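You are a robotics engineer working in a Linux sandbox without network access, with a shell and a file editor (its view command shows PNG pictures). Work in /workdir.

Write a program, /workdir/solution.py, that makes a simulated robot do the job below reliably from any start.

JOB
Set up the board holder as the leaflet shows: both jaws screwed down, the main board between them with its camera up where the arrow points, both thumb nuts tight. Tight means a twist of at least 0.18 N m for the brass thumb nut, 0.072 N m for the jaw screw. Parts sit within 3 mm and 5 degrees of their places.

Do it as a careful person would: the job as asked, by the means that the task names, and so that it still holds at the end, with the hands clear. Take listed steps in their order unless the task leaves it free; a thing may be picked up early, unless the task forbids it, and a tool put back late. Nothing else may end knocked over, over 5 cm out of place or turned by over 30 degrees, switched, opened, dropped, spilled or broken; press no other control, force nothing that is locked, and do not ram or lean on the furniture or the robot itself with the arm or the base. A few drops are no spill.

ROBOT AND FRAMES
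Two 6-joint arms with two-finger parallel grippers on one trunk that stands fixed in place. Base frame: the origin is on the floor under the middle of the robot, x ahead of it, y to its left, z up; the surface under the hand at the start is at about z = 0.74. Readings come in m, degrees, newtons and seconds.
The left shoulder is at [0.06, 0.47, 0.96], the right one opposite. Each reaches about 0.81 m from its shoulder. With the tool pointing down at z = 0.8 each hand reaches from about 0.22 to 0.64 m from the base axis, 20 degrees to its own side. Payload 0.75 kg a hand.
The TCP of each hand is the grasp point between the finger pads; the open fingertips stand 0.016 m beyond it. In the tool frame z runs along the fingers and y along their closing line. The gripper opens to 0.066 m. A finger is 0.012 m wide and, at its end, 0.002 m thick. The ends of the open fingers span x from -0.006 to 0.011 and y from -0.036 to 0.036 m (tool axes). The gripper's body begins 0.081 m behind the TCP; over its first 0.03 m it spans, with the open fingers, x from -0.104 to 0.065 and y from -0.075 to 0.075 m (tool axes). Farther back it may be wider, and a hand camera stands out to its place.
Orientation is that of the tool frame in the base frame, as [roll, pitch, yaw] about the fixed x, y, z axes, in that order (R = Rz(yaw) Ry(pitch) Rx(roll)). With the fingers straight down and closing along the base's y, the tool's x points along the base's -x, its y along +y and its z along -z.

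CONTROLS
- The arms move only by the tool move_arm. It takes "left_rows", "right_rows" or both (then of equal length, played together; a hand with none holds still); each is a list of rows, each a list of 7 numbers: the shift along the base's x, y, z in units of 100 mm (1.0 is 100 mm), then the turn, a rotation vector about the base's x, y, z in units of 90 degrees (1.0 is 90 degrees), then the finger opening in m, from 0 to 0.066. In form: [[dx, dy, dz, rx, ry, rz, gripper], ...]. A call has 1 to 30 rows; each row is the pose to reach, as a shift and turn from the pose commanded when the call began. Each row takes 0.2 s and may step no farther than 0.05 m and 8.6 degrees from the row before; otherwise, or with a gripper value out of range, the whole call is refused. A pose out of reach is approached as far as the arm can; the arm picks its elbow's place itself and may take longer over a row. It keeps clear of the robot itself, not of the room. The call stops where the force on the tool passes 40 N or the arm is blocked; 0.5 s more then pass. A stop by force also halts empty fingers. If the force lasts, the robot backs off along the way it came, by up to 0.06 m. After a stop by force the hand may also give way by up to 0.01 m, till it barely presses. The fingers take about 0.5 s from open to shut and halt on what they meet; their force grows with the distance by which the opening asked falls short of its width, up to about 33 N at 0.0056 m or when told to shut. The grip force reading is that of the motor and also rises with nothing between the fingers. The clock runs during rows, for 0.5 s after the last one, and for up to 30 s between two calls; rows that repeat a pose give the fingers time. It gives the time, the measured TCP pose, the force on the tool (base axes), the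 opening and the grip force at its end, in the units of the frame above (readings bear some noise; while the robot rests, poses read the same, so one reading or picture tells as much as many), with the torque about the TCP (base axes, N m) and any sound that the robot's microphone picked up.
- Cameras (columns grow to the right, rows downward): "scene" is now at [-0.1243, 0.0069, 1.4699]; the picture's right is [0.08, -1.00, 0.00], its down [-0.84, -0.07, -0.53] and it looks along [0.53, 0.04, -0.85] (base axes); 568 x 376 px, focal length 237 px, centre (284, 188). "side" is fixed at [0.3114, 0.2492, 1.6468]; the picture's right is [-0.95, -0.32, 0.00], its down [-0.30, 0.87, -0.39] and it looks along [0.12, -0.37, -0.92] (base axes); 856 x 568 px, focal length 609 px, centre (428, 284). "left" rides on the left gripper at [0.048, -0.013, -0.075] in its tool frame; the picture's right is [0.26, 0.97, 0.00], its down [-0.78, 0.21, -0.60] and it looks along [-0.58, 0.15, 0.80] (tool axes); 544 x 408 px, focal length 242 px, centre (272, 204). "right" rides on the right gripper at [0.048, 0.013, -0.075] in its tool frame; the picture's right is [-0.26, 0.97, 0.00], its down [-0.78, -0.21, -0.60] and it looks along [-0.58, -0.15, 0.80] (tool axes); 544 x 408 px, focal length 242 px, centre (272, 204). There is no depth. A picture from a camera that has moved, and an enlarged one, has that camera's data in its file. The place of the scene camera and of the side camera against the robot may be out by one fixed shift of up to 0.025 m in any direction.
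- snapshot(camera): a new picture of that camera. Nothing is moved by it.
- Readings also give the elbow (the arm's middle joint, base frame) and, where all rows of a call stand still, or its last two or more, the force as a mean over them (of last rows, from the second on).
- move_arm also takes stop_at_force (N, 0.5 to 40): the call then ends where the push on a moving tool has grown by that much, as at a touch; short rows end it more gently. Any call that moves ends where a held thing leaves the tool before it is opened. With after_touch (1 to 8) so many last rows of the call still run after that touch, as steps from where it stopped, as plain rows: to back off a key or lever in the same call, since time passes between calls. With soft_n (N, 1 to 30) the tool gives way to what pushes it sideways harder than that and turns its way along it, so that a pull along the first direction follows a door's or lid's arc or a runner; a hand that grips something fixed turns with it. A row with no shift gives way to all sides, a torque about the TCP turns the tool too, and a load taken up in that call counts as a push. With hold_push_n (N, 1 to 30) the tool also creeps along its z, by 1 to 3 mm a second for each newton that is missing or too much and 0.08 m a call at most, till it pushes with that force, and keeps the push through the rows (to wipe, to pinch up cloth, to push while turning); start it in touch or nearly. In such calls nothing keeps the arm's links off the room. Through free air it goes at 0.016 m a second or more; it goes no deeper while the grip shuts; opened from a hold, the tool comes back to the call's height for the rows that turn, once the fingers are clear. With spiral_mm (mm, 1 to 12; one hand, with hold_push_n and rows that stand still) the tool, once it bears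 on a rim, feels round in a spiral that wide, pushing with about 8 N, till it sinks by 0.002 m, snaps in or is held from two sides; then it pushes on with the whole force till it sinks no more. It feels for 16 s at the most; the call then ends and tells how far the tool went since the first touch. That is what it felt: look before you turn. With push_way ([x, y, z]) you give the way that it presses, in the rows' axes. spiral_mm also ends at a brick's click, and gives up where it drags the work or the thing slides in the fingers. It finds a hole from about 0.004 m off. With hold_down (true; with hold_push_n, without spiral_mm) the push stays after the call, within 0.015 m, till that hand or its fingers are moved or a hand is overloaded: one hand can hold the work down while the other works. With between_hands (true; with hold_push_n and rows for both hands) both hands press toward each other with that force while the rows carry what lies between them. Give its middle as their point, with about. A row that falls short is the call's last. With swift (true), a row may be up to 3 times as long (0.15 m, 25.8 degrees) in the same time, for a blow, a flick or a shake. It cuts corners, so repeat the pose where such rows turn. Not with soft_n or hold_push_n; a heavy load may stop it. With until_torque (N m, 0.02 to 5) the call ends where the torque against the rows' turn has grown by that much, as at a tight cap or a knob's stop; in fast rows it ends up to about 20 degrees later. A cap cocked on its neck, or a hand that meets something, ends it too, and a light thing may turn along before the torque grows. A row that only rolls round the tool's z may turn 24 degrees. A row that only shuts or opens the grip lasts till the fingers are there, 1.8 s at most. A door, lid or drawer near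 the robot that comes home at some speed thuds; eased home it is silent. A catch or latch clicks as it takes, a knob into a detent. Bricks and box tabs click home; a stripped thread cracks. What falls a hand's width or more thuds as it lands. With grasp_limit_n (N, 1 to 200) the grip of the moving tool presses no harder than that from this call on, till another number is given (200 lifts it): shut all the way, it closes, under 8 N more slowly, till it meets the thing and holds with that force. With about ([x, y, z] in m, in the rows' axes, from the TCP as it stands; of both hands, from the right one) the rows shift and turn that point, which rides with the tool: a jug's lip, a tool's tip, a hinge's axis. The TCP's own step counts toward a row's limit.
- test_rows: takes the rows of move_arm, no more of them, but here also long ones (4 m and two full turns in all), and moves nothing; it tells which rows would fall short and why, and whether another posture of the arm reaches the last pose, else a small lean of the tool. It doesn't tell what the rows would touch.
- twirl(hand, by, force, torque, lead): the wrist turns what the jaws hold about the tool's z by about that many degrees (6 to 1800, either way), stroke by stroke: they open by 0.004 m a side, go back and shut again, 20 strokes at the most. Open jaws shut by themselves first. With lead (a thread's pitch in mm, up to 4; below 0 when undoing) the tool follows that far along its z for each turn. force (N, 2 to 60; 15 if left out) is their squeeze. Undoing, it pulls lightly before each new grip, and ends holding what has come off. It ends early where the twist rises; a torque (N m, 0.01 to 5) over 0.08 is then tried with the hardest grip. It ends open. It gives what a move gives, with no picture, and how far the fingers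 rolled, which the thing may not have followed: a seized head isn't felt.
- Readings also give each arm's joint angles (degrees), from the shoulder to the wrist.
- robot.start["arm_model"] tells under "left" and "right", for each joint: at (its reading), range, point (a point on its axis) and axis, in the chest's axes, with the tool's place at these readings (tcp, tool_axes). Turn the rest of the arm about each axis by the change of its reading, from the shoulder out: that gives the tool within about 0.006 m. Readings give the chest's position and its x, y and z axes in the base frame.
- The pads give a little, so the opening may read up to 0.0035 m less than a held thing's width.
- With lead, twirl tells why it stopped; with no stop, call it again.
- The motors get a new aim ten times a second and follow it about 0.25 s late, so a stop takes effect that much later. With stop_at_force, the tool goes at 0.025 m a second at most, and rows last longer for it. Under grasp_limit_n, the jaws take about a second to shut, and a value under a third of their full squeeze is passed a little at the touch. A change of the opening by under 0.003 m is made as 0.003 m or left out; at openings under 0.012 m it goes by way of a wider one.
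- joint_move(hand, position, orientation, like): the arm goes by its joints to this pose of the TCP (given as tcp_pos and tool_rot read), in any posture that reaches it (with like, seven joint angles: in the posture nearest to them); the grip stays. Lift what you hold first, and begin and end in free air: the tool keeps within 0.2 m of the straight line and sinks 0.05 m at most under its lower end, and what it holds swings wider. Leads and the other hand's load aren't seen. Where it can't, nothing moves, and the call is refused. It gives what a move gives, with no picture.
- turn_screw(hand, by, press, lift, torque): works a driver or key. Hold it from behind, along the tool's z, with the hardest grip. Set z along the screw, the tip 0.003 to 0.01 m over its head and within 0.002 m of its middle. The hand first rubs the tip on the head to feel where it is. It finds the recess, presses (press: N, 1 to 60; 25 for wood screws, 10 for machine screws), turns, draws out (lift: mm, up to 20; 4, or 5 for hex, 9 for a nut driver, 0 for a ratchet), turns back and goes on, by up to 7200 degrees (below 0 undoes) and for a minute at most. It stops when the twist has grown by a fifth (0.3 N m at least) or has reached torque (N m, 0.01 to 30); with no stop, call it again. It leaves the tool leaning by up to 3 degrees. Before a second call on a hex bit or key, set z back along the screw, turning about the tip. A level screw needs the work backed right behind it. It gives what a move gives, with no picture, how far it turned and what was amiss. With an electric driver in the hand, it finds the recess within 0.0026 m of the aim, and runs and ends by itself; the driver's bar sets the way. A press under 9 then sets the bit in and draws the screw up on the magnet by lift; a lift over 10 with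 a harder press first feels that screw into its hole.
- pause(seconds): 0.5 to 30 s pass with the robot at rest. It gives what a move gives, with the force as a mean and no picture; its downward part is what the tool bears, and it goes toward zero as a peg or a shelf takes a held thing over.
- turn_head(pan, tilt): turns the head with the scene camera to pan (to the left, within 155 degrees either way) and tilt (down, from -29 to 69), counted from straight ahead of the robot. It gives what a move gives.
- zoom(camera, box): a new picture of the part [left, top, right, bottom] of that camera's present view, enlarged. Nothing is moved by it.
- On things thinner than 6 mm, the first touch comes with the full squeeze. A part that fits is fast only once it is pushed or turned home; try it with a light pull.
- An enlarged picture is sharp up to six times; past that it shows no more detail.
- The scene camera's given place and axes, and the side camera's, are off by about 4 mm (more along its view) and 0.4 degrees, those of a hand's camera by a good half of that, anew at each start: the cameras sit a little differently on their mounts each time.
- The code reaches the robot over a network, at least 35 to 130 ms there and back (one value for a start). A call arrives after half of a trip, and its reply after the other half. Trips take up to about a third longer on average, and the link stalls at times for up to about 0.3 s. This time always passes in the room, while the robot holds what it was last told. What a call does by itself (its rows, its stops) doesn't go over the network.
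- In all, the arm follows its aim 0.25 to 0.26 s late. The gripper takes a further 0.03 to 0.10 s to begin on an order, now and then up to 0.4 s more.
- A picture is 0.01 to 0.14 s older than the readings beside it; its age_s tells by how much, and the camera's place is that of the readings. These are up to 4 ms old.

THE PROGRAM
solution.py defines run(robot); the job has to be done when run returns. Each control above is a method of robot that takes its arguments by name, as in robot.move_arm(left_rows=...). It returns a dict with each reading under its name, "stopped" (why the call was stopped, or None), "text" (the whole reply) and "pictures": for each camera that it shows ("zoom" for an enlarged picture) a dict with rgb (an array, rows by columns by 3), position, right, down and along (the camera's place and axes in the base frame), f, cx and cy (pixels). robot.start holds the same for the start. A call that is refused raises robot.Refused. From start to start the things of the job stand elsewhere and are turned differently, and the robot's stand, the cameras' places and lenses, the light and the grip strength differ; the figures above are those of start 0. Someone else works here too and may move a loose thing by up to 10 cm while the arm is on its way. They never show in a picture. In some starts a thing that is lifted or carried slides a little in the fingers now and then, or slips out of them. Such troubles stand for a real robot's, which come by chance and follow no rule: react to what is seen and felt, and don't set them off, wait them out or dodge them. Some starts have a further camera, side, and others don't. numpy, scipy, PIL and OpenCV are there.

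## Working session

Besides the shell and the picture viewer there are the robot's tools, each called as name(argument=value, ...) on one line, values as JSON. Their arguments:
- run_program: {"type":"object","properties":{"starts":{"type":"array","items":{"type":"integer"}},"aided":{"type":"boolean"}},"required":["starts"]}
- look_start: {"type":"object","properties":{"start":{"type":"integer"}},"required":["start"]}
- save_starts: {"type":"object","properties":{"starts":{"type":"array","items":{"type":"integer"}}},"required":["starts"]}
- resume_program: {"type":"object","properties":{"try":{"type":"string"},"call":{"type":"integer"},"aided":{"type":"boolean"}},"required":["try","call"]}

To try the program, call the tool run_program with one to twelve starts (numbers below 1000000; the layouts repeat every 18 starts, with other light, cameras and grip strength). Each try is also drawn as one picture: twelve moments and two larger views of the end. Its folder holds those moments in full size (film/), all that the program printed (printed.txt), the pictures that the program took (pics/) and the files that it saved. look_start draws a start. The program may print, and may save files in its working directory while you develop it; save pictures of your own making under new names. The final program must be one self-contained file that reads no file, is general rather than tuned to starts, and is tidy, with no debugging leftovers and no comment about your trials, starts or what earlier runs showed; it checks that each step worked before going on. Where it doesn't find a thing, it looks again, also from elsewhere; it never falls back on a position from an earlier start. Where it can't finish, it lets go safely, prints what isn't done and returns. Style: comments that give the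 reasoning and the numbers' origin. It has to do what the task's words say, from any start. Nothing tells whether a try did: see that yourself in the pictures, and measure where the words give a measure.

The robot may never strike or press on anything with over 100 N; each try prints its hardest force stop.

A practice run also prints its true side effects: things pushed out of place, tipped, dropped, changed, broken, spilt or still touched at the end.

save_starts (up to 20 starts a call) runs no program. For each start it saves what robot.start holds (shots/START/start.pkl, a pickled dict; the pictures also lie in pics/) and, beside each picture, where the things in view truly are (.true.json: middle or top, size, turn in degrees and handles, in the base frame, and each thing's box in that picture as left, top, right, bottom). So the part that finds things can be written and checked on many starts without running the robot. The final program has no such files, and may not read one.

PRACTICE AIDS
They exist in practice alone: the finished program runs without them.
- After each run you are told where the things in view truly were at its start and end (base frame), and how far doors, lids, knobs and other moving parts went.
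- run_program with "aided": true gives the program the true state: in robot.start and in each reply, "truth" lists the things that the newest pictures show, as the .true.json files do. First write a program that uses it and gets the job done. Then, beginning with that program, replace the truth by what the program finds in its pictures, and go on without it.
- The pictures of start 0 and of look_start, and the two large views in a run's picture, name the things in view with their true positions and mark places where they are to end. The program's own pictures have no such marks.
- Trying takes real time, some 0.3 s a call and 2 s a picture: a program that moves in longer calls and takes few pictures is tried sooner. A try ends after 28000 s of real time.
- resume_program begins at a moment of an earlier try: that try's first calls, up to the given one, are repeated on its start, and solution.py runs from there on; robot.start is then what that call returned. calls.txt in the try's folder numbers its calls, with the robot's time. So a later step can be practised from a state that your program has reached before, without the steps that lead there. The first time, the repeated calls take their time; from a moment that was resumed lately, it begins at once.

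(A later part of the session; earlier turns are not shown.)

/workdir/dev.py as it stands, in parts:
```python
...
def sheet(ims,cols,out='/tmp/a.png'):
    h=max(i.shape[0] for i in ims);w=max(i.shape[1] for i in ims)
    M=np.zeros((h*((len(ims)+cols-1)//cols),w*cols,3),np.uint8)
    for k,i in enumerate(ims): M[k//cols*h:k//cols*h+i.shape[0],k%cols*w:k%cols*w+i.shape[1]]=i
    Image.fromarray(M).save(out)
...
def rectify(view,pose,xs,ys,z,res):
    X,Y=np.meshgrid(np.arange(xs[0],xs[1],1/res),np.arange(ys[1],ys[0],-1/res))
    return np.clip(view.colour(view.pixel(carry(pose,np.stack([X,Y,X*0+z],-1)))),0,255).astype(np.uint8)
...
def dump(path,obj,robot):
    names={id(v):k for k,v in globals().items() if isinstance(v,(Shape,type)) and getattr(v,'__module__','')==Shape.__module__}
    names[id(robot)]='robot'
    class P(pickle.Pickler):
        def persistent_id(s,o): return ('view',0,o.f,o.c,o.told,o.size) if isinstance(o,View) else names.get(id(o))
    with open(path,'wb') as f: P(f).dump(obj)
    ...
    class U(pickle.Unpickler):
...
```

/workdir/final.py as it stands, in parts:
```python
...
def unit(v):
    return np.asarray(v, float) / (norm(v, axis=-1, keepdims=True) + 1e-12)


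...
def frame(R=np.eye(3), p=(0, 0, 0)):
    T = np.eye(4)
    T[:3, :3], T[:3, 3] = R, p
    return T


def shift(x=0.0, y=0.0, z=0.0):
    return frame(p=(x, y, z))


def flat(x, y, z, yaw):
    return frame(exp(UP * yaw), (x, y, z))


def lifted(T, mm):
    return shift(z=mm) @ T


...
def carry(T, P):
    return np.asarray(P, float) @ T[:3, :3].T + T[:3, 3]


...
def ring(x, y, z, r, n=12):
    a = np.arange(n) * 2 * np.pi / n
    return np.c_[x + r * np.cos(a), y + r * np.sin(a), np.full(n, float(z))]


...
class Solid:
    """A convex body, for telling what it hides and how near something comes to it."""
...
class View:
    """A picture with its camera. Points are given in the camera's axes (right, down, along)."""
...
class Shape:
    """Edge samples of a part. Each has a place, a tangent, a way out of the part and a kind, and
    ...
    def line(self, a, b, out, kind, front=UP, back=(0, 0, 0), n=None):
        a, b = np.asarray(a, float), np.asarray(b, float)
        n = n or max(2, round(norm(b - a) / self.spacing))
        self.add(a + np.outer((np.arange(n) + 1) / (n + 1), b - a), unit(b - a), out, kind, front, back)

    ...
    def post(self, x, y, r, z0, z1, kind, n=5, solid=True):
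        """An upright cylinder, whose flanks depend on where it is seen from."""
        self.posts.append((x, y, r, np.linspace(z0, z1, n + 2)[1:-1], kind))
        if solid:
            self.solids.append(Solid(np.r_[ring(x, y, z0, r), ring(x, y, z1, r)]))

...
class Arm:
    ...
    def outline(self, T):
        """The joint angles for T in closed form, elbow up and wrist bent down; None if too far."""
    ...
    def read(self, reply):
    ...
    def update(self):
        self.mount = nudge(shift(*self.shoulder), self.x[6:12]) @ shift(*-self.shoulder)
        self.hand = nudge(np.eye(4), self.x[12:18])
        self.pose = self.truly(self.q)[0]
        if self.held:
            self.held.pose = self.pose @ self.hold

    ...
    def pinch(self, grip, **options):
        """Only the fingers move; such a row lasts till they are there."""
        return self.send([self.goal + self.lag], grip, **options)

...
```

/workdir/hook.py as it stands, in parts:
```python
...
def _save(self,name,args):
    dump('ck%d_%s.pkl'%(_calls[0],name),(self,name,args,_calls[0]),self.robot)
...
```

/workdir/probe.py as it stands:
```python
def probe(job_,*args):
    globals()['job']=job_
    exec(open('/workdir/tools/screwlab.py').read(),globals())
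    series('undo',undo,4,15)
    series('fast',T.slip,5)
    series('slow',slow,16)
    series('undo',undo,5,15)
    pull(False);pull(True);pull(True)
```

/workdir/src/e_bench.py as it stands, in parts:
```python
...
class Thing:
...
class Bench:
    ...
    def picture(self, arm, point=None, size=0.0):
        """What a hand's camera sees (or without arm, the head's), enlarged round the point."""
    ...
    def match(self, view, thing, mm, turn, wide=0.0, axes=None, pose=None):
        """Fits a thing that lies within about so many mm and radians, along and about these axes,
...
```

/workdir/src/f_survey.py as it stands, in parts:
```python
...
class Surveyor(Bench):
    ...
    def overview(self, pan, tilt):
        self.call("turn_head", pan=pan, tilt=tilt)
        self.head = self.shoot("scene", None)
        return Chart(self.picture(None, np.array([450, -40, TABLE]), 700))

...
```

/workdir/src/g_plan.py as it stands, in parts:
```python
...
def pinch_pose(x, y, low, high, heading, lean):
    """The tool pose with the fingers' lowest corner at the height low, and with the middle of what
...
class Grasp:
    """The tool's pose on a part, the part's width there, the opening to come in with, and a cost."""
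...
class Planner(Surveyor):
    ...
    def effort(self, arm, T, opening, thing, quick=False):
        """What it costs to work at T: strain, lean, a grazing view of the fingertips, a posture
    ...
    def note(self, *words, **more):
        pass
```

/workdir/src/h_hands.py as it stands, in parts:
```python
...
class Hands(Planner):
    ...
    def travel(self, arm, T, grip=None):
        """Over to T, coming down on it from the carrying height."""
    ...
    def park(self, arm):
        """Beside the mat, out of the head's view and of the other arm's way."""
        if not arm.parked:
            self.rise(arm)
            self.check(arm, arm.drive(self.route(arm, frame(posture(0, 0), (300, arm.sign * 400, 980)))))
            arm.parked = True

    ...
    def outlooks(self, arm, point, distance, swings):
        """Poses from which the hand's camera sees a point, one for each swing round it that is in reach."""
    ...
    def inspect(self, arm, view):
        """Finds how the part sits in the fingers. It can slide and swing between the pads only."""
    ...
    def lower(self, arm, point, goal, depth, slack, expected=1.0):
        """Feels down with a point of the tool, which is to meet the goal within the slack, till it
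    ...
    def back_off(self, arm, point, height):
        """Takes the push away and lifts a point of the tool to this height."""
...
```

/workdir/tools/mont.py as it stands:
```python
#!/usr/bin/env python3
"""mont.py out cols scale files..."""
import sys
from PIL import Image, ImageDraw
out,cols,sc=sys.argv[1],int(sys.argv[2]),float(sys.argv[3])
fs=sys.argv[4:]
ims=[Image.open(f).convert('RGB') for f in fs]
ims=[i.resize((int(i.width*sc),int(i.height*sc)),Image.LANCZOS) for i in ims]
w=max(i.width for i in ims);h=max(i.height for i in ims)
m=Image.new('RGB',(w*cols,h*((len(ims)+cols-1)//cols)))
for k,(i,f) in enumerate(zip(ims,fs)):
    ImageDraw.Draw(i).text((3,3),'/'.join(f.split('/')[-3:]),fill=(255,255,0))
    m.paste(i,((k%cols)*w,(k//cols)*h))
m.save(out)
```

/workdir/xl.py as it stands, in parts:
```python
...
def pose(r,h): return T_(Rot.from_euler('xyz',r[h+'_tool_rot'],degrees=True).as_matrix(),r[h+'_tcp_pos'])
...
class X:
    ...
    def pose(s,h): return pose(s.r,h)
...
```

```bash
cd /workdir; rm -f probe.py; python - <<'E'
import json,glob
seen={}
for d in sorted(glob.glob('shots/*'),key=lambda s:int(s.split('/')[1])):
    T={}
    for f in glob.glob(d+'/**/*.true.json',recursive=True):
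        for t in json.load(open(f))['things']:
            if 'stubby' in t['name']: T=t
    print(d,{k:v for k,v in T.items() if k not in('box','name')})
E
```

```text
shots/0 {'centre': [0.328, 0.217, 0.756], 'size': [0.095, 0.036, 0.033], 'yaw': -102.0, 'tilt': 0, 'foot_top_z': [0.74, 0.773], 'handles': [[0.333, 0.243, 0.756]]}
shots/1 {'centre': [0.243, 0.171, 0.756], 'size': [0.095, 0.036, 0.033], 'yaw': -58.0, 'tilt': 0, 'foot_top_z': [0.74, 0.773], 'handles': [[0.229, 0.193, 0.756]]}
shots/2 {'centre': [0.217, 0.159, 0.756], 'size': [0.095, 0.036, 0.033], 'yaw': -83.0, 'tilt': 0, 'foot_top_z': [0.74, 0.773], 'handles': [[0.214, 0.185, 0.756]]}
shots/3 {'centre': [0.359, 0.159, 0.756], 'size': [0.095, 0.036, 0.033], 'yaw': -71.0, 'tilt': 0, 'foot_top_z': [0.74, 0.773], 'handles': [[0.351, 0.183, 0.756]]}
shots/4 {'centre': [0.339, 0.063, 0.756], 'size': [0.095, 0.036, 0.033], 'yaw': -82.0, 'tilt': 0, 'foot_top_z': [0.74, 0.773], 'handles': [[0.335, 0.088, 0.756]]}
shots/5 {'centre': [0.368, 0.276, 0.756], 'size': [0.095, 0.036, 0.033], 'yaw': -113.0, 'tilt': 0, 'foot_top_z': [0.74, 0.773], 'handles': [[0.378, 0.299, 0.756]]}
shots/6 {'centre': [0.305, 0.262, 0.756], 'size': [0.095, 0.036, 0.033], 'yaw': -90.0, 'tilt': 0, 'foot_top_z': [0.74, 0.773], 'handles': [[0.305, 0.288, 0.756]]}
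shots/7 {'centre': [0.438, 0.225, 0.756], 'size': [0.095, 0.036, 0.033], 'yaw': -121.0, 'tilt': 0, 'foot_top_z': [0.74, 0.773], 'handles': [[0.451, 0.247, 0.756]]}
shots/8 {'centre': [0.308, 0.086, 0.756], 'size': [0.095, 0.036, 0.033], 'yaw': -65.0, 'tilt': 0, 'foot_top_z': [0.74, 0.773], 'handles': [[0.297, 0.109, 0.756]]}
shots/9 {'centre': [0.227, 0.18, 0.756], 'size': [0.095, 0.036, 0.033], 'yaw': -79.0, 'tilt': 0, 'foot_top_z': [0.74, 0.773], 'handles': [[0.222, 0.206, 0.756]]}
shots/10 {'centre': [0.3, 0.132, 0.756], 'size': [0.095, 0.036, 0.033], 'yaw': -91.0, 'tilt': 0, 'foot_top_z': [0.74, 0.773], 'handles': [[0.3, 0.158, 0.756]]}
shots/11 {'centre': [0.438, 0.161, 0.756], 'size': [0.095, 0.036, 0.033], 'yaw': -67.0, 'tilt': 0, 'foot_top_z': [0.74, 0.773], 'handles': [[0.427, 0.185, 0.756]]}
shots/12 {'centre': [0.318, 0.113, 0.756], 'size': [0.095, 0.036, 0.033], 'yaw': -69.0, 'tilt': 0, 'foot_top_z': [0.74, 0.773], 'handles': [[0.309, 0.137, 0.756]]}
shots/13 {'centre': [0.415, 0.107, 0.756], 'size': [0.095, 0.036, 0.033], 'yaw': -68.0, 'tilt': 0, 'foot_top_z': [0.74, 0.773], 'handles': [[0.405, 0.131, 0.756]]}
shots/14 {'centre': [0.374, 0.051, 0.756], 'size': [0.095, 0.036, 0.033], 'yaw': -69.0, 'tilt': 0, 'foot_top_z': [0.74, 0.773], 'handles': [[0.364, 0.075, 0.756]]}
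shots/15 {'centre': [0.437, 0.108, 0.756], 'size': [0.095, 0.036, 0.033], 'yaw': -98.0, 'tilt': 0, 'foot_top_z': [0.74, 0.773], 'handles': [[0.44, 0.133, 0.756]]}
shots/16 {'centre': [0.309, 0.194, 0.756], 'size': [0.095, 0.036, 0.033], 'yaw': -61.0, 'tilt': 0, 'foot_top_z': [0.74, 0.773], 'handles': [[0.297, 0.216, 0.756]]}
shots/17 {'centre': [0.342, 0.172, 0.756], 'size': [0.095, 0.036, 0.033], 'yaw': -72.0, 'tilt': 0, 'foot_top_z': [0.74, 0.773], 'handles': [[0.334, 0.197, 0.756]]}
```

View /workdir/runs/002_start12/stubby_screwdriver_113.png

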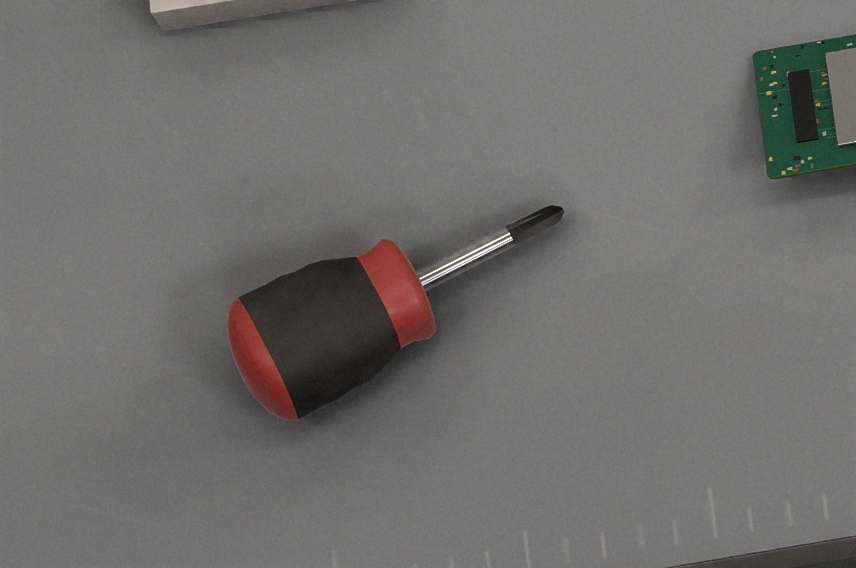

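```bash
cd /workdir; cat > probe.py <<'E'
def probe(job,*args):
    arm=job.arms[0];P=np.array([328+19,217,756.]);pics=[]
    for k,T in enumerate(job.outlooks(arm,P,150,rad([0,-45,50,100]))):
        job.travel(arm,T,OPEN);v=job.picture(arm,P,120);pics.append((v.rgb,v.f,v.c,v.camera))
    job.park(arm);job.overview(0,52);v=job.picture(None,P,150);pics.append((v.rgb,v.f,v.c,v.camera))
    pickle.dump(pics,open('/tmp/drv.pkl','wb'));job.note('holder',P6(job.holder.pose))
    sheet([np.clip(p[0],0,255).astype(np.uint8) for p in pics],3)
E
rm -f /tmp/a.png; echo /workdir/runs/070_start18/ck931_mount.pkl > resume.txt
```

```text
(no output)
```

resume_program(try="070_start18", call=931)

```text
start 18: the program ran to its end; ended at 1139 s after 14 calls; force stops 0; side effects: none; picture: runs/077_start18/film.png
truly, at the start (base frame, m): blue holder jaw middle [0.502, 0.169, 0.748], turned 127.0 degrees; blue holder jaw middle [0.485, -0.204, 0.748], turned 13.0 degrees; green main board middle [0.334, 0.076, 0.742], turned -103.0 degrees; jaw screw middle [0.42, 0.205, 0.755], turned -90.0 degrees; jaw screw middle [0.42, 0.169, 0.755], turned -90.0 degrees; brass thumb nut middle [0.412, -0.186, 0.746], turned -58.0 degrees; brass thumb nut middle [0.444, -0.312, 0.746], turned 1.0 degrees; stubby screwdriver middle [0.328, 0.217, 0.756], turned -102.0 degrees; leaflet middle [0.748, -0.065, 0.873], turned -100.0 degrees
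truly, at the end (base frame, m): blue holder jaw middle [0.485, 0.042, 0.762], turned 90.0 degrees; blue holder jaw middle [0.485, -0.097, 0.762], turned -90.0 degrees; green main board middle [0.334, 0.076, 0.742], turned -103.0 degrees; jaw screw middle [0.485, -0.115, 0.759], turned 36.0 degrees; jaw screw middle [0.485, 0.06, 0.759], turned 10.0 degrees; brass thumb nut middle [0.412, -0.186, 0.746], turned -58.0 degrees; brass thumb nut middle [0.444, -0.312, 0.746], turned 1.0 degrees; stubby screwdriver middle [0.328, 0.217, 0.756], turned -102.0 degrees; yellow screwdriver middle [0.368, -0.735, 0.81], turned 137.0 degrees
```

View /tmp/a.png

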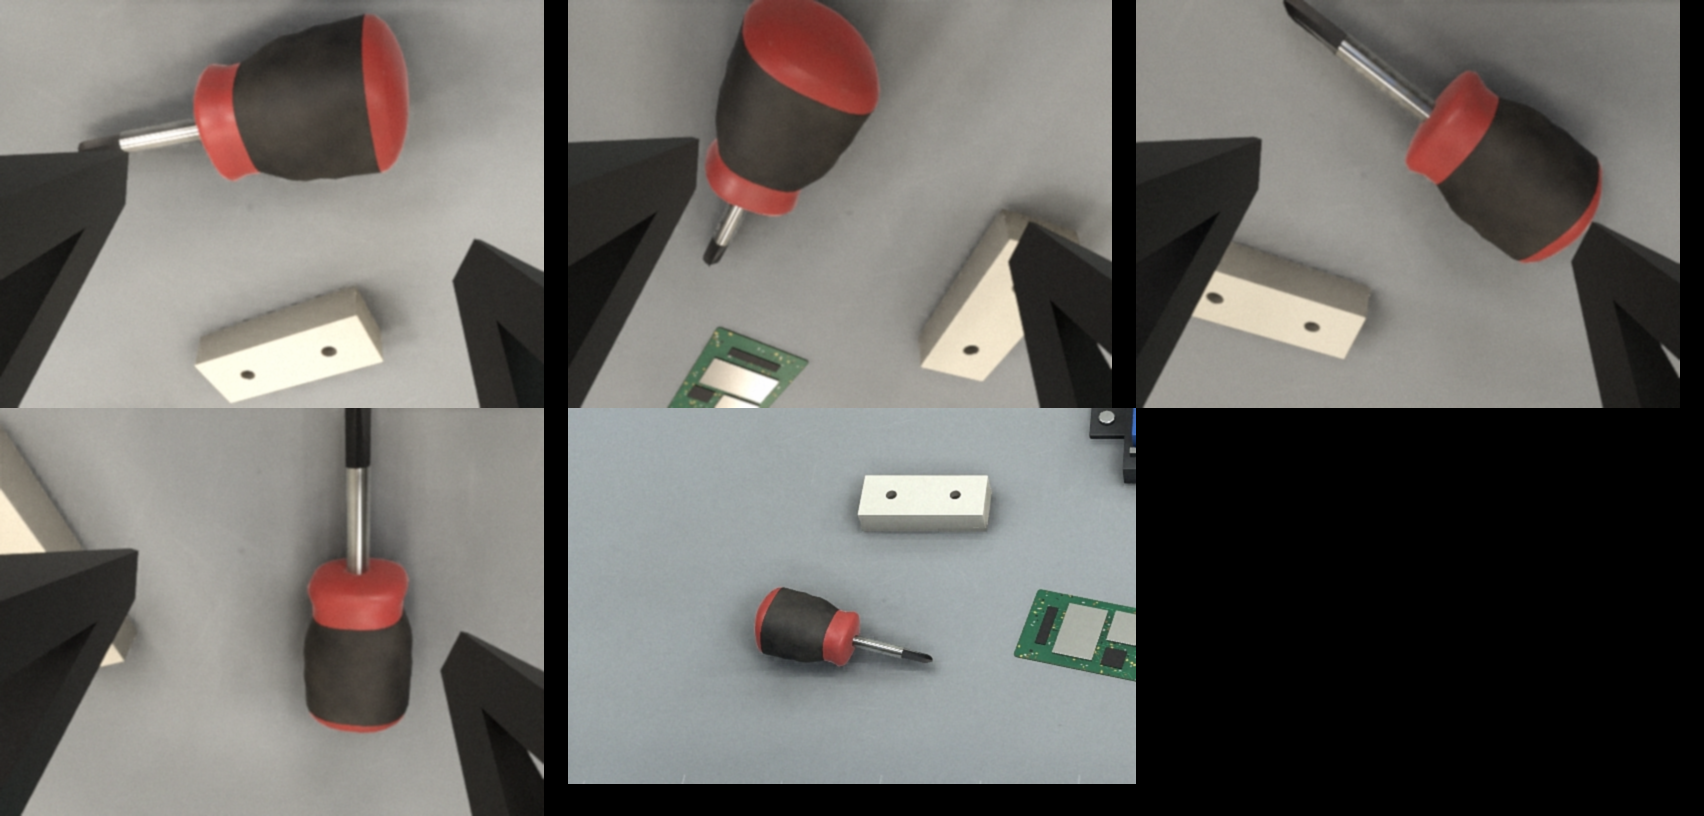

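```bash
cd /workdir; rm -f /tmp/a.png; python - <<'E'
exec(open('dev.py').read())
pics=pickle.load(open('/tmp/drv.pkl','rb'));ims=[]
def mk(p):
    v=View.__new__(View);v.rgb,v.f,v.c,v.told=p;v.arm=None;v.blockers=[];v.size=np.array(v.rgb.shape[1::-1]);return v
for k in (0,2,3,4):
    v=mk(pics[k]);F=flat(328+19,217,756.4,rad(78))
    im=rectify(v,inv(v.told)@F,(-60,60),(-25,25),0,7).copy()
    for x in range(-60,60,10): cv2.line(im,((x+60)*7,0),((x+60)*7,8),(0,0,255));cv2.putText(im,str(x),((x+60)*7,20),0,.35,(0,0,255))
    for y in range(-20,25,10): cv2.line(im,(0,(25-y)*7),(10,(25-y)*7),(0,0,255))
    ims.append(im);print(carry(inv(F),v.told[:3,3]))
sheet(ims,2)
E
```

```text
[ 33.45  81.   131.37]
[-42.95  76.04 122.24]
[-83.3   18.35 119.11]
[-308.56  407.45  703.51]
```

View /tmp/a.png

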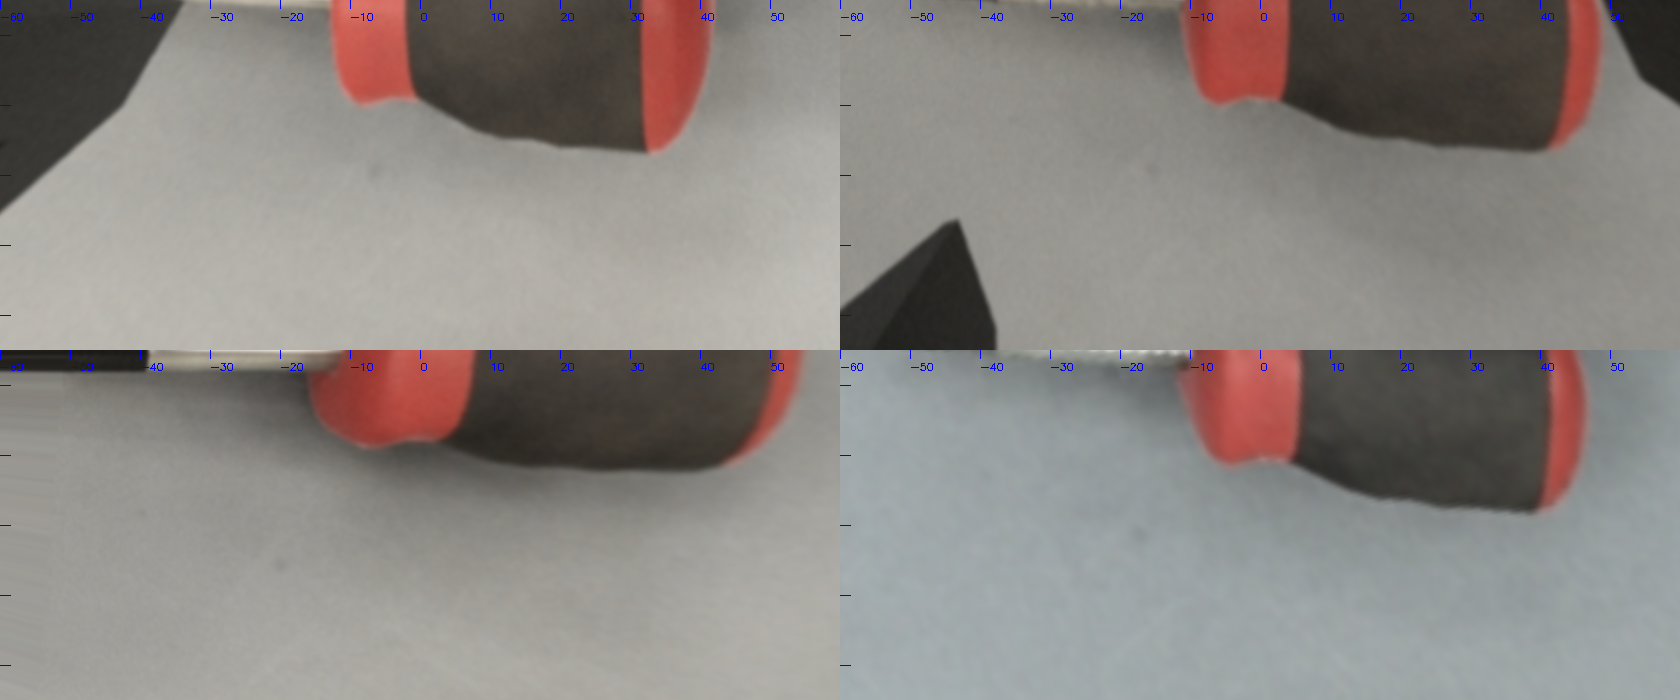

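```bash
cd /workdir; rm -f /tmp/a.png; python - <<'E'
exec(open('dev.py').read())
pics=pickle.load(open('/tmp/drv.pkl','rb'));ims=[]
def mk(p):
    v=View.__new__(View);v.rgb,v.f,v.c,v.told=p;v.arm=None;v.blockers=[];v.size=np.array(v.rgb.shape[1::-1]);return v
views=[mk(p) for p in pics]
v=View.__new__(View)
for k in (0,2,3):
    v=views[k];F=flat(328+19,217,756.4,rad(78))@shift(0,25,0)
    im=rectify(v,inv(v.told)@F,(-60,60),(-25,25),0,7).copy()
    for x in range(-60,60,10): cv2.line(im,((x+60)*7,0),((x+60)*7,8),(0,0,255));cv2.putText(im,str(x),((x+60)*7,20),0,.35,(0,0,255))
    for y in range(-20,25,10): cv2.line(im,(0,(25-y)*7),(10,(25-y)*7),(0,0,255))
    ims.append(im)
S=np.array(Image.open('runs/002_start12/stubby_screwdriver_113.png').convert('RGB'))
a=np.array([564,209.]);d=unit(np.array([258,359.])-a);n=np.array([-d[1],d[0]]);L=371/95
X,Y=np.meshgrid(np.arange(-10,110,1/7),np.arange(-25,25,1/7));U=(a+(X[...,None]*d+Y[...,None]*n)*L).astype(np.float32)
im=cv2.remap(S,U[...,0],U[...,1],cv2.INTER_CUBIC)
for x in range(-10,110,10): cv2.line(im,((x+10)*7,0),((x+10)*7,8),(0,0,255));cv2.putText(im,str(x),((x+10)*7,20),0,.35,(0,0,255))
for y in range(-20,25,10): cv2.line(im,(0,(25-y)*7),(10,(25-y)*7),(0,0,255))
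sheet(ims+[im],2)
E
```

```text
(no output)
```

View /tmp/a.png

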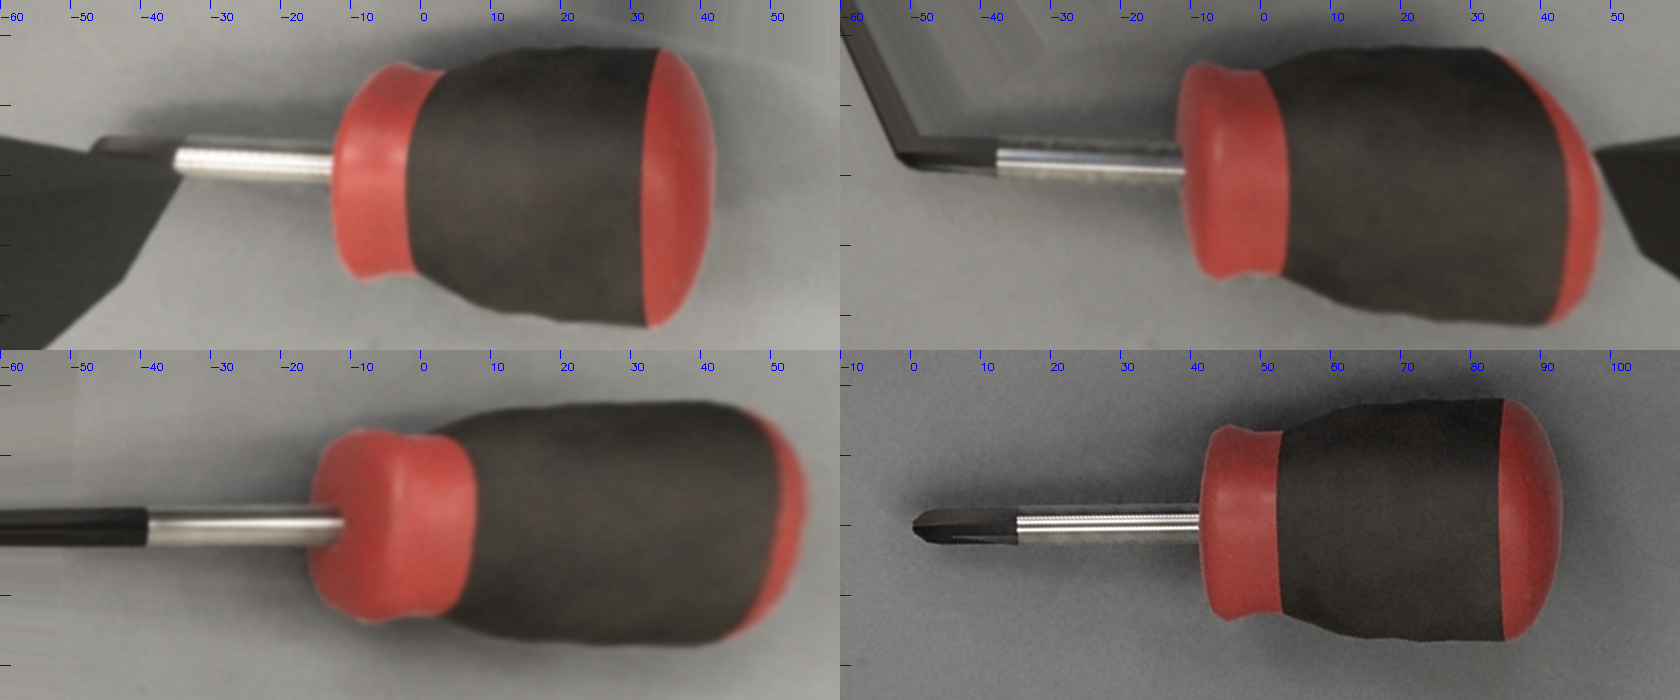

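```bash
cd /workdir; cat > tools/drvlab.py <<'E'
def driver_shape():
    s = Shape("driver", rough=0.5)
    s.post(0, 0, 2.8, 4, 15, DARK, 8, False)
    s.post(0, 0, 2.85, 15, 42.5, ANY, 12, False)
    s.post(0, 0, 17.1, 64, 86, DARK, 10, False)
    s.post(0, 0, 13.3, 48, 54, WARM, 3, False)
    for z, r, way, kind in ((15.5, 2.85, UP, DARK), (54, 13.3, UP, WARM), (86.2, 17.2, -UP, WARM)):
        out = ring(0, 0, 0, 1, 12 if r < 5 else 40)
        s.add(out * r + UP * z, np.cross(UP, out), way, kind, out)
    for profile in (((0, 0.4), (4, 2.7), (42.5, 2.7)), ((42.5, 10), (45.5, 13.6), (54, 13)), ((54, 13), (63, 16.5), (86, 17), (91, 14), (95, 4))):
        s.solids.append(Solid(np.vstack([ring(0, 0, z, r) for z, r in profile])))
    s.solids.reverse()
    return s
DRIVER=driver_shape()
def laid(x,y,toward): return flat(x,y,TABLE+16.4,toward)@frame(exp([0,np.pi/2,0]))@shift(z=-47.5)
E
cat > probe.py <<'E'
def probe(job,*args):
    exec(open('/workdir/tools/drvlab.py').read(),globals())
    arm=job.arms[0];d=Thing(DRIVER,laid(322,222,rad(78)));job.clutter=[job.leaflet];job.loose.append(d)
    L=laid(0,0,0);g=Grasp(inv(L)@pinch_pose(carry(L,UP*70)[0],0,TABLE+8,TABLE+28,np.pi,rad(54)),34,54)
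    def spot(mm):
        v=job.picture(arm,carry(d.pose,UP*50),140);s=job.match(v,d,(mm,mm,1.),(.01,.01,mm/50),4*mm*(mm>3))
        job.note('spot',s.share,s.count,gap(s.place,d.pose),view=v,things=[(d,s.place)])
        if s.good:
            m=carry(s.place,UP*47.5);d.pose=laid(*m[:2],np.arctan2(s.place[1,2],s.place[0,2]))
    job.travel(arm,lifted(d.pose@g.pose,50),54);spot(6)
    arm.go(lifted(d.pose@g.pose,25));spot(2)
    arm.go(lifted(d.pose@g.pose,9));goal=carry(d.pose@g.pose,TIP);job.lower(arm,TIP,goal,-.6,1,-1);job.back_off(arm,TIP,goal[2]-1.5)
    spot(1.5);arm.pinch(0);job.note('grip',arm.width,arm.squeeze)
    arm.held,arm.gripped,arm.opening=d,arm.width,54;arm.hold=inv(arm.pose)@d.pose;arm.hold[1,3]=0;arm.update()
    arm.go(*(lifted(arm.pose,z) for z in (3,7,12,18,25,34,50)))
    job.inspect(arm,job.picture(arm,carry(d.pose,UP*40),120))
    screw=max([t for t in job.fitted if t.shape is SCREW],key=lambda t:t.pose[1,3]);top=np.r_[screw.pose[:2,3],TABLE+DECK+HEAD]
    def at(h,z): return flat(*top+UP*z,h)@inv(arm.hold)
    job.note('costs',[(h,HL(at(rad(h),0)),round(job.effort(arm,at(rad(h),0),36,d),1)) for h in range(0,360,15) if job.effort(arm,at(rad(h),0),36,d)<99])
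    for h in range(0,360,15):
        c=job.effort(arm,at(rad(h),0),36,d)
        if c<99: job.note(h,HL(at(rad(h),0)),c,deg(arm.outline(at(rad(h),0)))*[1,1,1,1/57.3,1/57.3,1/57.3])
    job.note('hold',arm.hold[:3,3],arm.hold[:3,2]);job.d=d;job.loose.remove(d);arm.held=None;job.hold=arm.hold;job.d=None;_save(job,'lab',(d.pose,))
E
```

```text
(no output)
```

resume_program(try="070_start18", call=931)

```text
start 18: the program ran to its end; ended at 1134 s after 16 calls; force stops 0; side effects: bh driver is still touched; picture: runs/078_start18/film.png
truly, at the start (base frame, m): blue holder jaw middle [0.502, 0.169, 0.748], turned 127.0 degrees; blue holder jaw middle [0.485, -0.204, 0.748], turned 13.0 degrees; green main board middle [0.334, 0.076, 0.742], turned -103.0 degrees; jaw screw middle [0.42, 0.205, 0.755], turned -90.0 degrees; jaw screw middle [0.42, 0.169, 0.755], turned -90.0 degrees; brass thumb nut middle [0.412, -0.186, 0.746], turned -58.0 degrees; brass thumb nut middle [0.444, -0.312, 0.746], turned 1.0 degrees; stubby screwdriver middle [0.328, 0.217, 0.756], turned -102.0 degrees; leaflet middle [0.748, -0.065, 0.873], turned -100.0 degrees
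truly, at the end (base frame, m): blue holder jaw middle [0.485, 0.042, 0.762], turned 90.0 degrees; blue holder jaw middle [0.485, -0.097, 0.762], turned -90.0 degrees; green main board middle [0.334, 0.076, 0.742], turned -103.0 degrees; jaw screw middle [0.485, -0.115, 0.759], turned 36.0 degrees; jaw screw middle [0.485, 0.06, 0.759], turned 10.0 degrees; brass thumb nut middle [0.412, -0.186, 0.746], turned -58.0 degrees; brass thumb nut middle [0.444, -0.312, 0.746], turned 1.0 degrees; stubby screwdriver middle [0.323, 0.219, 0.805], turned -103.0 degrees; yellow screwdriver middle [0.368, -0.735, 0.81], turned 137.0 degrees
```

```bash
cd /workdir; R=$(ls -d runs/* | tail -1); grep -v " step\| reg \|costs" $R/log.txt | cut -c1-200; ls $R/*.pkl; rm -f /tmp/a.png; python tools/mont.py /tmp/a.png 4 0.8 $R/d*.jpg
```

```text
c934 spot 0.34 23 [-0.9 -0.0 1.1 0.2 -0.0 -1.6] #1
c936 spot 0.46 16 [2.2 0.4 0.9 0.4 -0.1 1.1] #2
c944 spot 0.43 3 [0.13 -0.08 0.08 0.04 -0.01 -0.27] #3
c945 grip 33.70 33.20
c947 held 0.13 10 [1.9 3.2 22.5 -24.8 5.5 1.6] #4
c947 0 (h-179 l-36) 0.98 [55.9 43.2 75.8 -49.7 47.1 -100.8]
c947 15 (h-164 l-36) 0.97 [57.7 48.9 64.5 -48.3 61.2 -91.1]
c947 30 (h-149 l-36) 0.96 [58.4 57.1 48.4 -45.8 76.8 -84.2]
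c947 240 (h60 l-36) 1.26 [33.9 60.8 40.8 30.3 82.2 83.9]
c947 255 (h75 l-36) 0.88 [34.3 51.3 59.7 32.8 65.6 90.0]
c947 270 (h90 l-36) 0.88 [35.8 44.8 72.3 34.6 51.0 98.8]
c947 285 (h105 l-36) 0.90 [38.2 40.3 81.2 33.7 37.6 111.4]
c947 300 (h120 l-36) 1.63 [41.6 37.4 86.8 24.8 26.1 133.0]
c947 330 (h150 l-36) 2.01 [49.5 36.8 87.9 -34.6 23.5 -141.0]
c947 345 (h165 l-36) 1.09 [53.1 39.2 83.5 -47.5 34.1 -115.2]
c947 hold [-35.9 0.0 59.4] [0.60 0.02 -0.80]
end t=1134/12
runs/078_start18/ck947_lab.pkl
```

View /tmp/a.png

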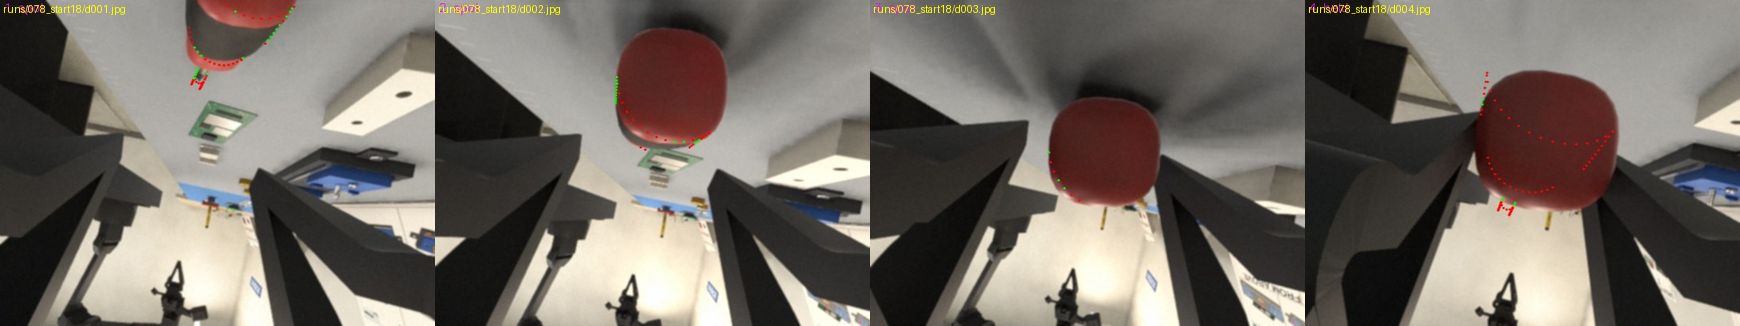

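```bash
cd /workdir; ls; ls runs | tail -15; wc -l src/*; cat probe.py; cat tools/drvlab.py; cat tools/screwlab.py
```

```text
__pycache__
build.py
dev.py
final.py
hook.py
pics
probe.py
resume.txt
runs
shots
solution.py
src
start0
tools
xl.py
068_start83
068_start86
069_start86
070_start18
070_start23
070_start40
070_start86
071_start18
072_start18
073_start18
074_start18
075_start18
076_start39
077_start18
078_start18
   141 src/a_geom.py
   231 src/b_edges.py
   131 src/c_parts.py
   240 src/d_arm.py
   116 src/e_bench.py
   289 src/f_survey.py
   259 src/g_plan.py
   441 src/h_hands.py
   197 src/i_job.py
  2045 total
def probe(job,*args):
    exec(open('/workdir/tools/drvlab.py').read(),globals())
    arm=job.arms[0];d=Thing(DRIVER,laid(322,222,rad(78)));job.clutter=[job.leaflet];job.loose.append(d)
    L=laid(0,0,0);g=Grasp(inv(L)@pinch_pose(carry(L,UP*70)[0],0,TABLE+8,TABLE+28,np.pi,rad(54)),34,54)
    def spot(mm):
        v=job.picture(arm,carry(d.pose,UP*50),140);s=job.match(v,d,(mm,mm,1.),(.01,.01,mm/50),4*mm*(mm>3))
        job.note('spot',s.share,s.count,gap(s.place,d.pose),view=v,things=[(d,s.place)])
        if s.good:
            m=carry(s.place,UP*47.5);d.pose=laid(*m[:2],np.arctan2(s.place[1,2],s.place[0,2]))
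    job.travel(arm,lifted(d.pose@g.pose,50),54);spot(6)
    arm.go(lifted(d.pose@g.pose,25));spot(2)
    arm.go(lifted(d.pose@g.pose,9));goal=carry(d.pose@g.pose,TIP);job.lower(arm,TIP,goal,-.6,1,-1);job.back_off(arm,TIP,goal[2]-1.5)
    spot(1.5);arm.pinch(0);job.note('grip',arm.width,arm.squeeze)
    arm.held,arm.gripped,arm.opening=d,arm.width,54;arm.hold=inv(arm.pose)@d.pose;arm.hold[1,3]=0;arm.update()
    arm.go(*(lifted(arm.pose,z) for z in (3,7,12,18,25,34,50)))
    job.inspect(arm,job.picture(arm,carry(d.pose,UP*40),120))
    screw=max([t for t in job.fitted if t.shape is SCREW],key=lambda t:t.pose[1,3]);top=np.r_[screw.pose[:2,3],TABLE+DECK+HEAD]
    def at(h,z): return flat(*top+UP*z,h)@inv(arm.hold)
    job.note('costs',[(h,HL(at(rad(h),0)),round(job.effort(arm,at(rad(h),0),36,d),1)) for h in range(0,360,15) if job.effort(arm,at(rad(h),0),36,d)<99])
    for h in range(0,360,15):
        c=job.effort(arm,at(rad(h),0),36,d)
        if c<99: job.note(h,HL(at(rad(h),0)),c,deg(arm.outline(at(rad(h),0)))*[1,1,1,1/57.3,1/57.3,1/57.3])
    job.note('hold',arm.hold[:3,3],arm.hold[:3,2]);job.d=d;job.loose.remove(d);arm.held=None;job.hold=arm.hold;job.d=None;_save(job,'lab',(d.pose,))
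def driver_shape():
    s = Shape("driver", rough=0.5)
    s.post(0, 0, 2.8, 4, 15, DARK, 8, False)
    s.post(0, 0, 2.85, 15, 42.5, ANY, 12, False)
    s.post(0, 0, 17.1, 64, 86, DARK, 10, False)
    s.post(0, 0, 13.3, 48, 54, WARM, 3, False)
    for z, r, way, kind in ((15.5, 2.85, UP, DARK), (54, 13.3, UP, WARM), (86.2, 17.2, -UP, WARM)):
        out = ring(0, 0, 0, 1, 12 if r < 5 else 40)
        s.add(out * r + UP * z, np.cross(UP, out), way, kind, out)
    for profile in (((0, 0.4), (4, 2.7), (42.5, 2.7)), ((42.5, 10), (45.5, 13.6), (54, 13)), ((54, 13), (63, 16.5), (86, 17), (91, 14), (95, 4))):
        s.solids.append(Solid(np.vstack([ring(0, 0, z, r) for z, r in profile])))
    s.solids.reverse()
    return s
DRIVER=driver_shape()
def laid(x,y,toward): return flat(x,y,TABLE+16.4,toward)@frame(exp([0,np.pi/2,0]))@shift(z=-47.5)
screw=[t for t in job.fitted if t.shape is SCREW][-1]
T=Turning(job,screw);screw.pose=lifted(T.axis,T.home);arm=T.arm;arm.opening=T.opening
middle,half=(T.first+T.last)/2,rad(20);a,b=middle+half,middle-half
job.travel(arm,T.at(a,22),T.opening);T.measure();screw.pose=lifted(T.axis,T.home);arm.go(T.at(a,10),T.at(a,6))
def tz(): return float(np.array(LAST[arm.side+'_wrist_torque'])@arm.told[:3,2])
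def yaw():
    job.register(job.picture(arm))
    s=[t for t in TRUTH if 'jaw screw' in str(t.get('name'))]
    s=min(s,key=lambda t:norm(np.array(t['centre'][:2])*1000-screw.pose[:2,3]))
    return int(s['yaw'])
def undo(poses): arm.follow([T.at(h,-1) for h in np.linspace(a,a+rad(30),5)[1:]],pressing=True)
def slow(poses): arm.follow([T.at(h,-1) for h in np.linspace(a,b,30)[1:]],pressing=True)
def series(name,f,n,until=None):
    ys=[yaw()]
    for k in range(n):
        T.stroke(a,b,f,.8);screw.pose=lifted(T.axis,T.home);ys.append(yaw())
        if until and abs(ys[-1]-ys[0])>until: break
    job.note('SERIES',name,*ys)
def pull(grip):
    job.lower(arm,TIP,carry(T.at(a),TIP),-.6,.8)
    if grip: arm.pinch(0)
    arm.ease();out=[];z0=carry(arm.pose,TIP)[2]
    for k in range(20):
        r=arm.step(TIP,2.0);z=carry(arm.pose,TIP)[2]-z0
        out.append('%.1f:%.0f'%(z,r[arm.side+'_ft_force'][2]))
        if r['stopped'] or z>(4 if grip else 12): break
    job.note('PULL',grip,' '.join(out))
    arm.ease();arm.pinch(T.opening);arm.go(T.at(a,14),T.at(a,6));job.register(job.picture(arm))
```

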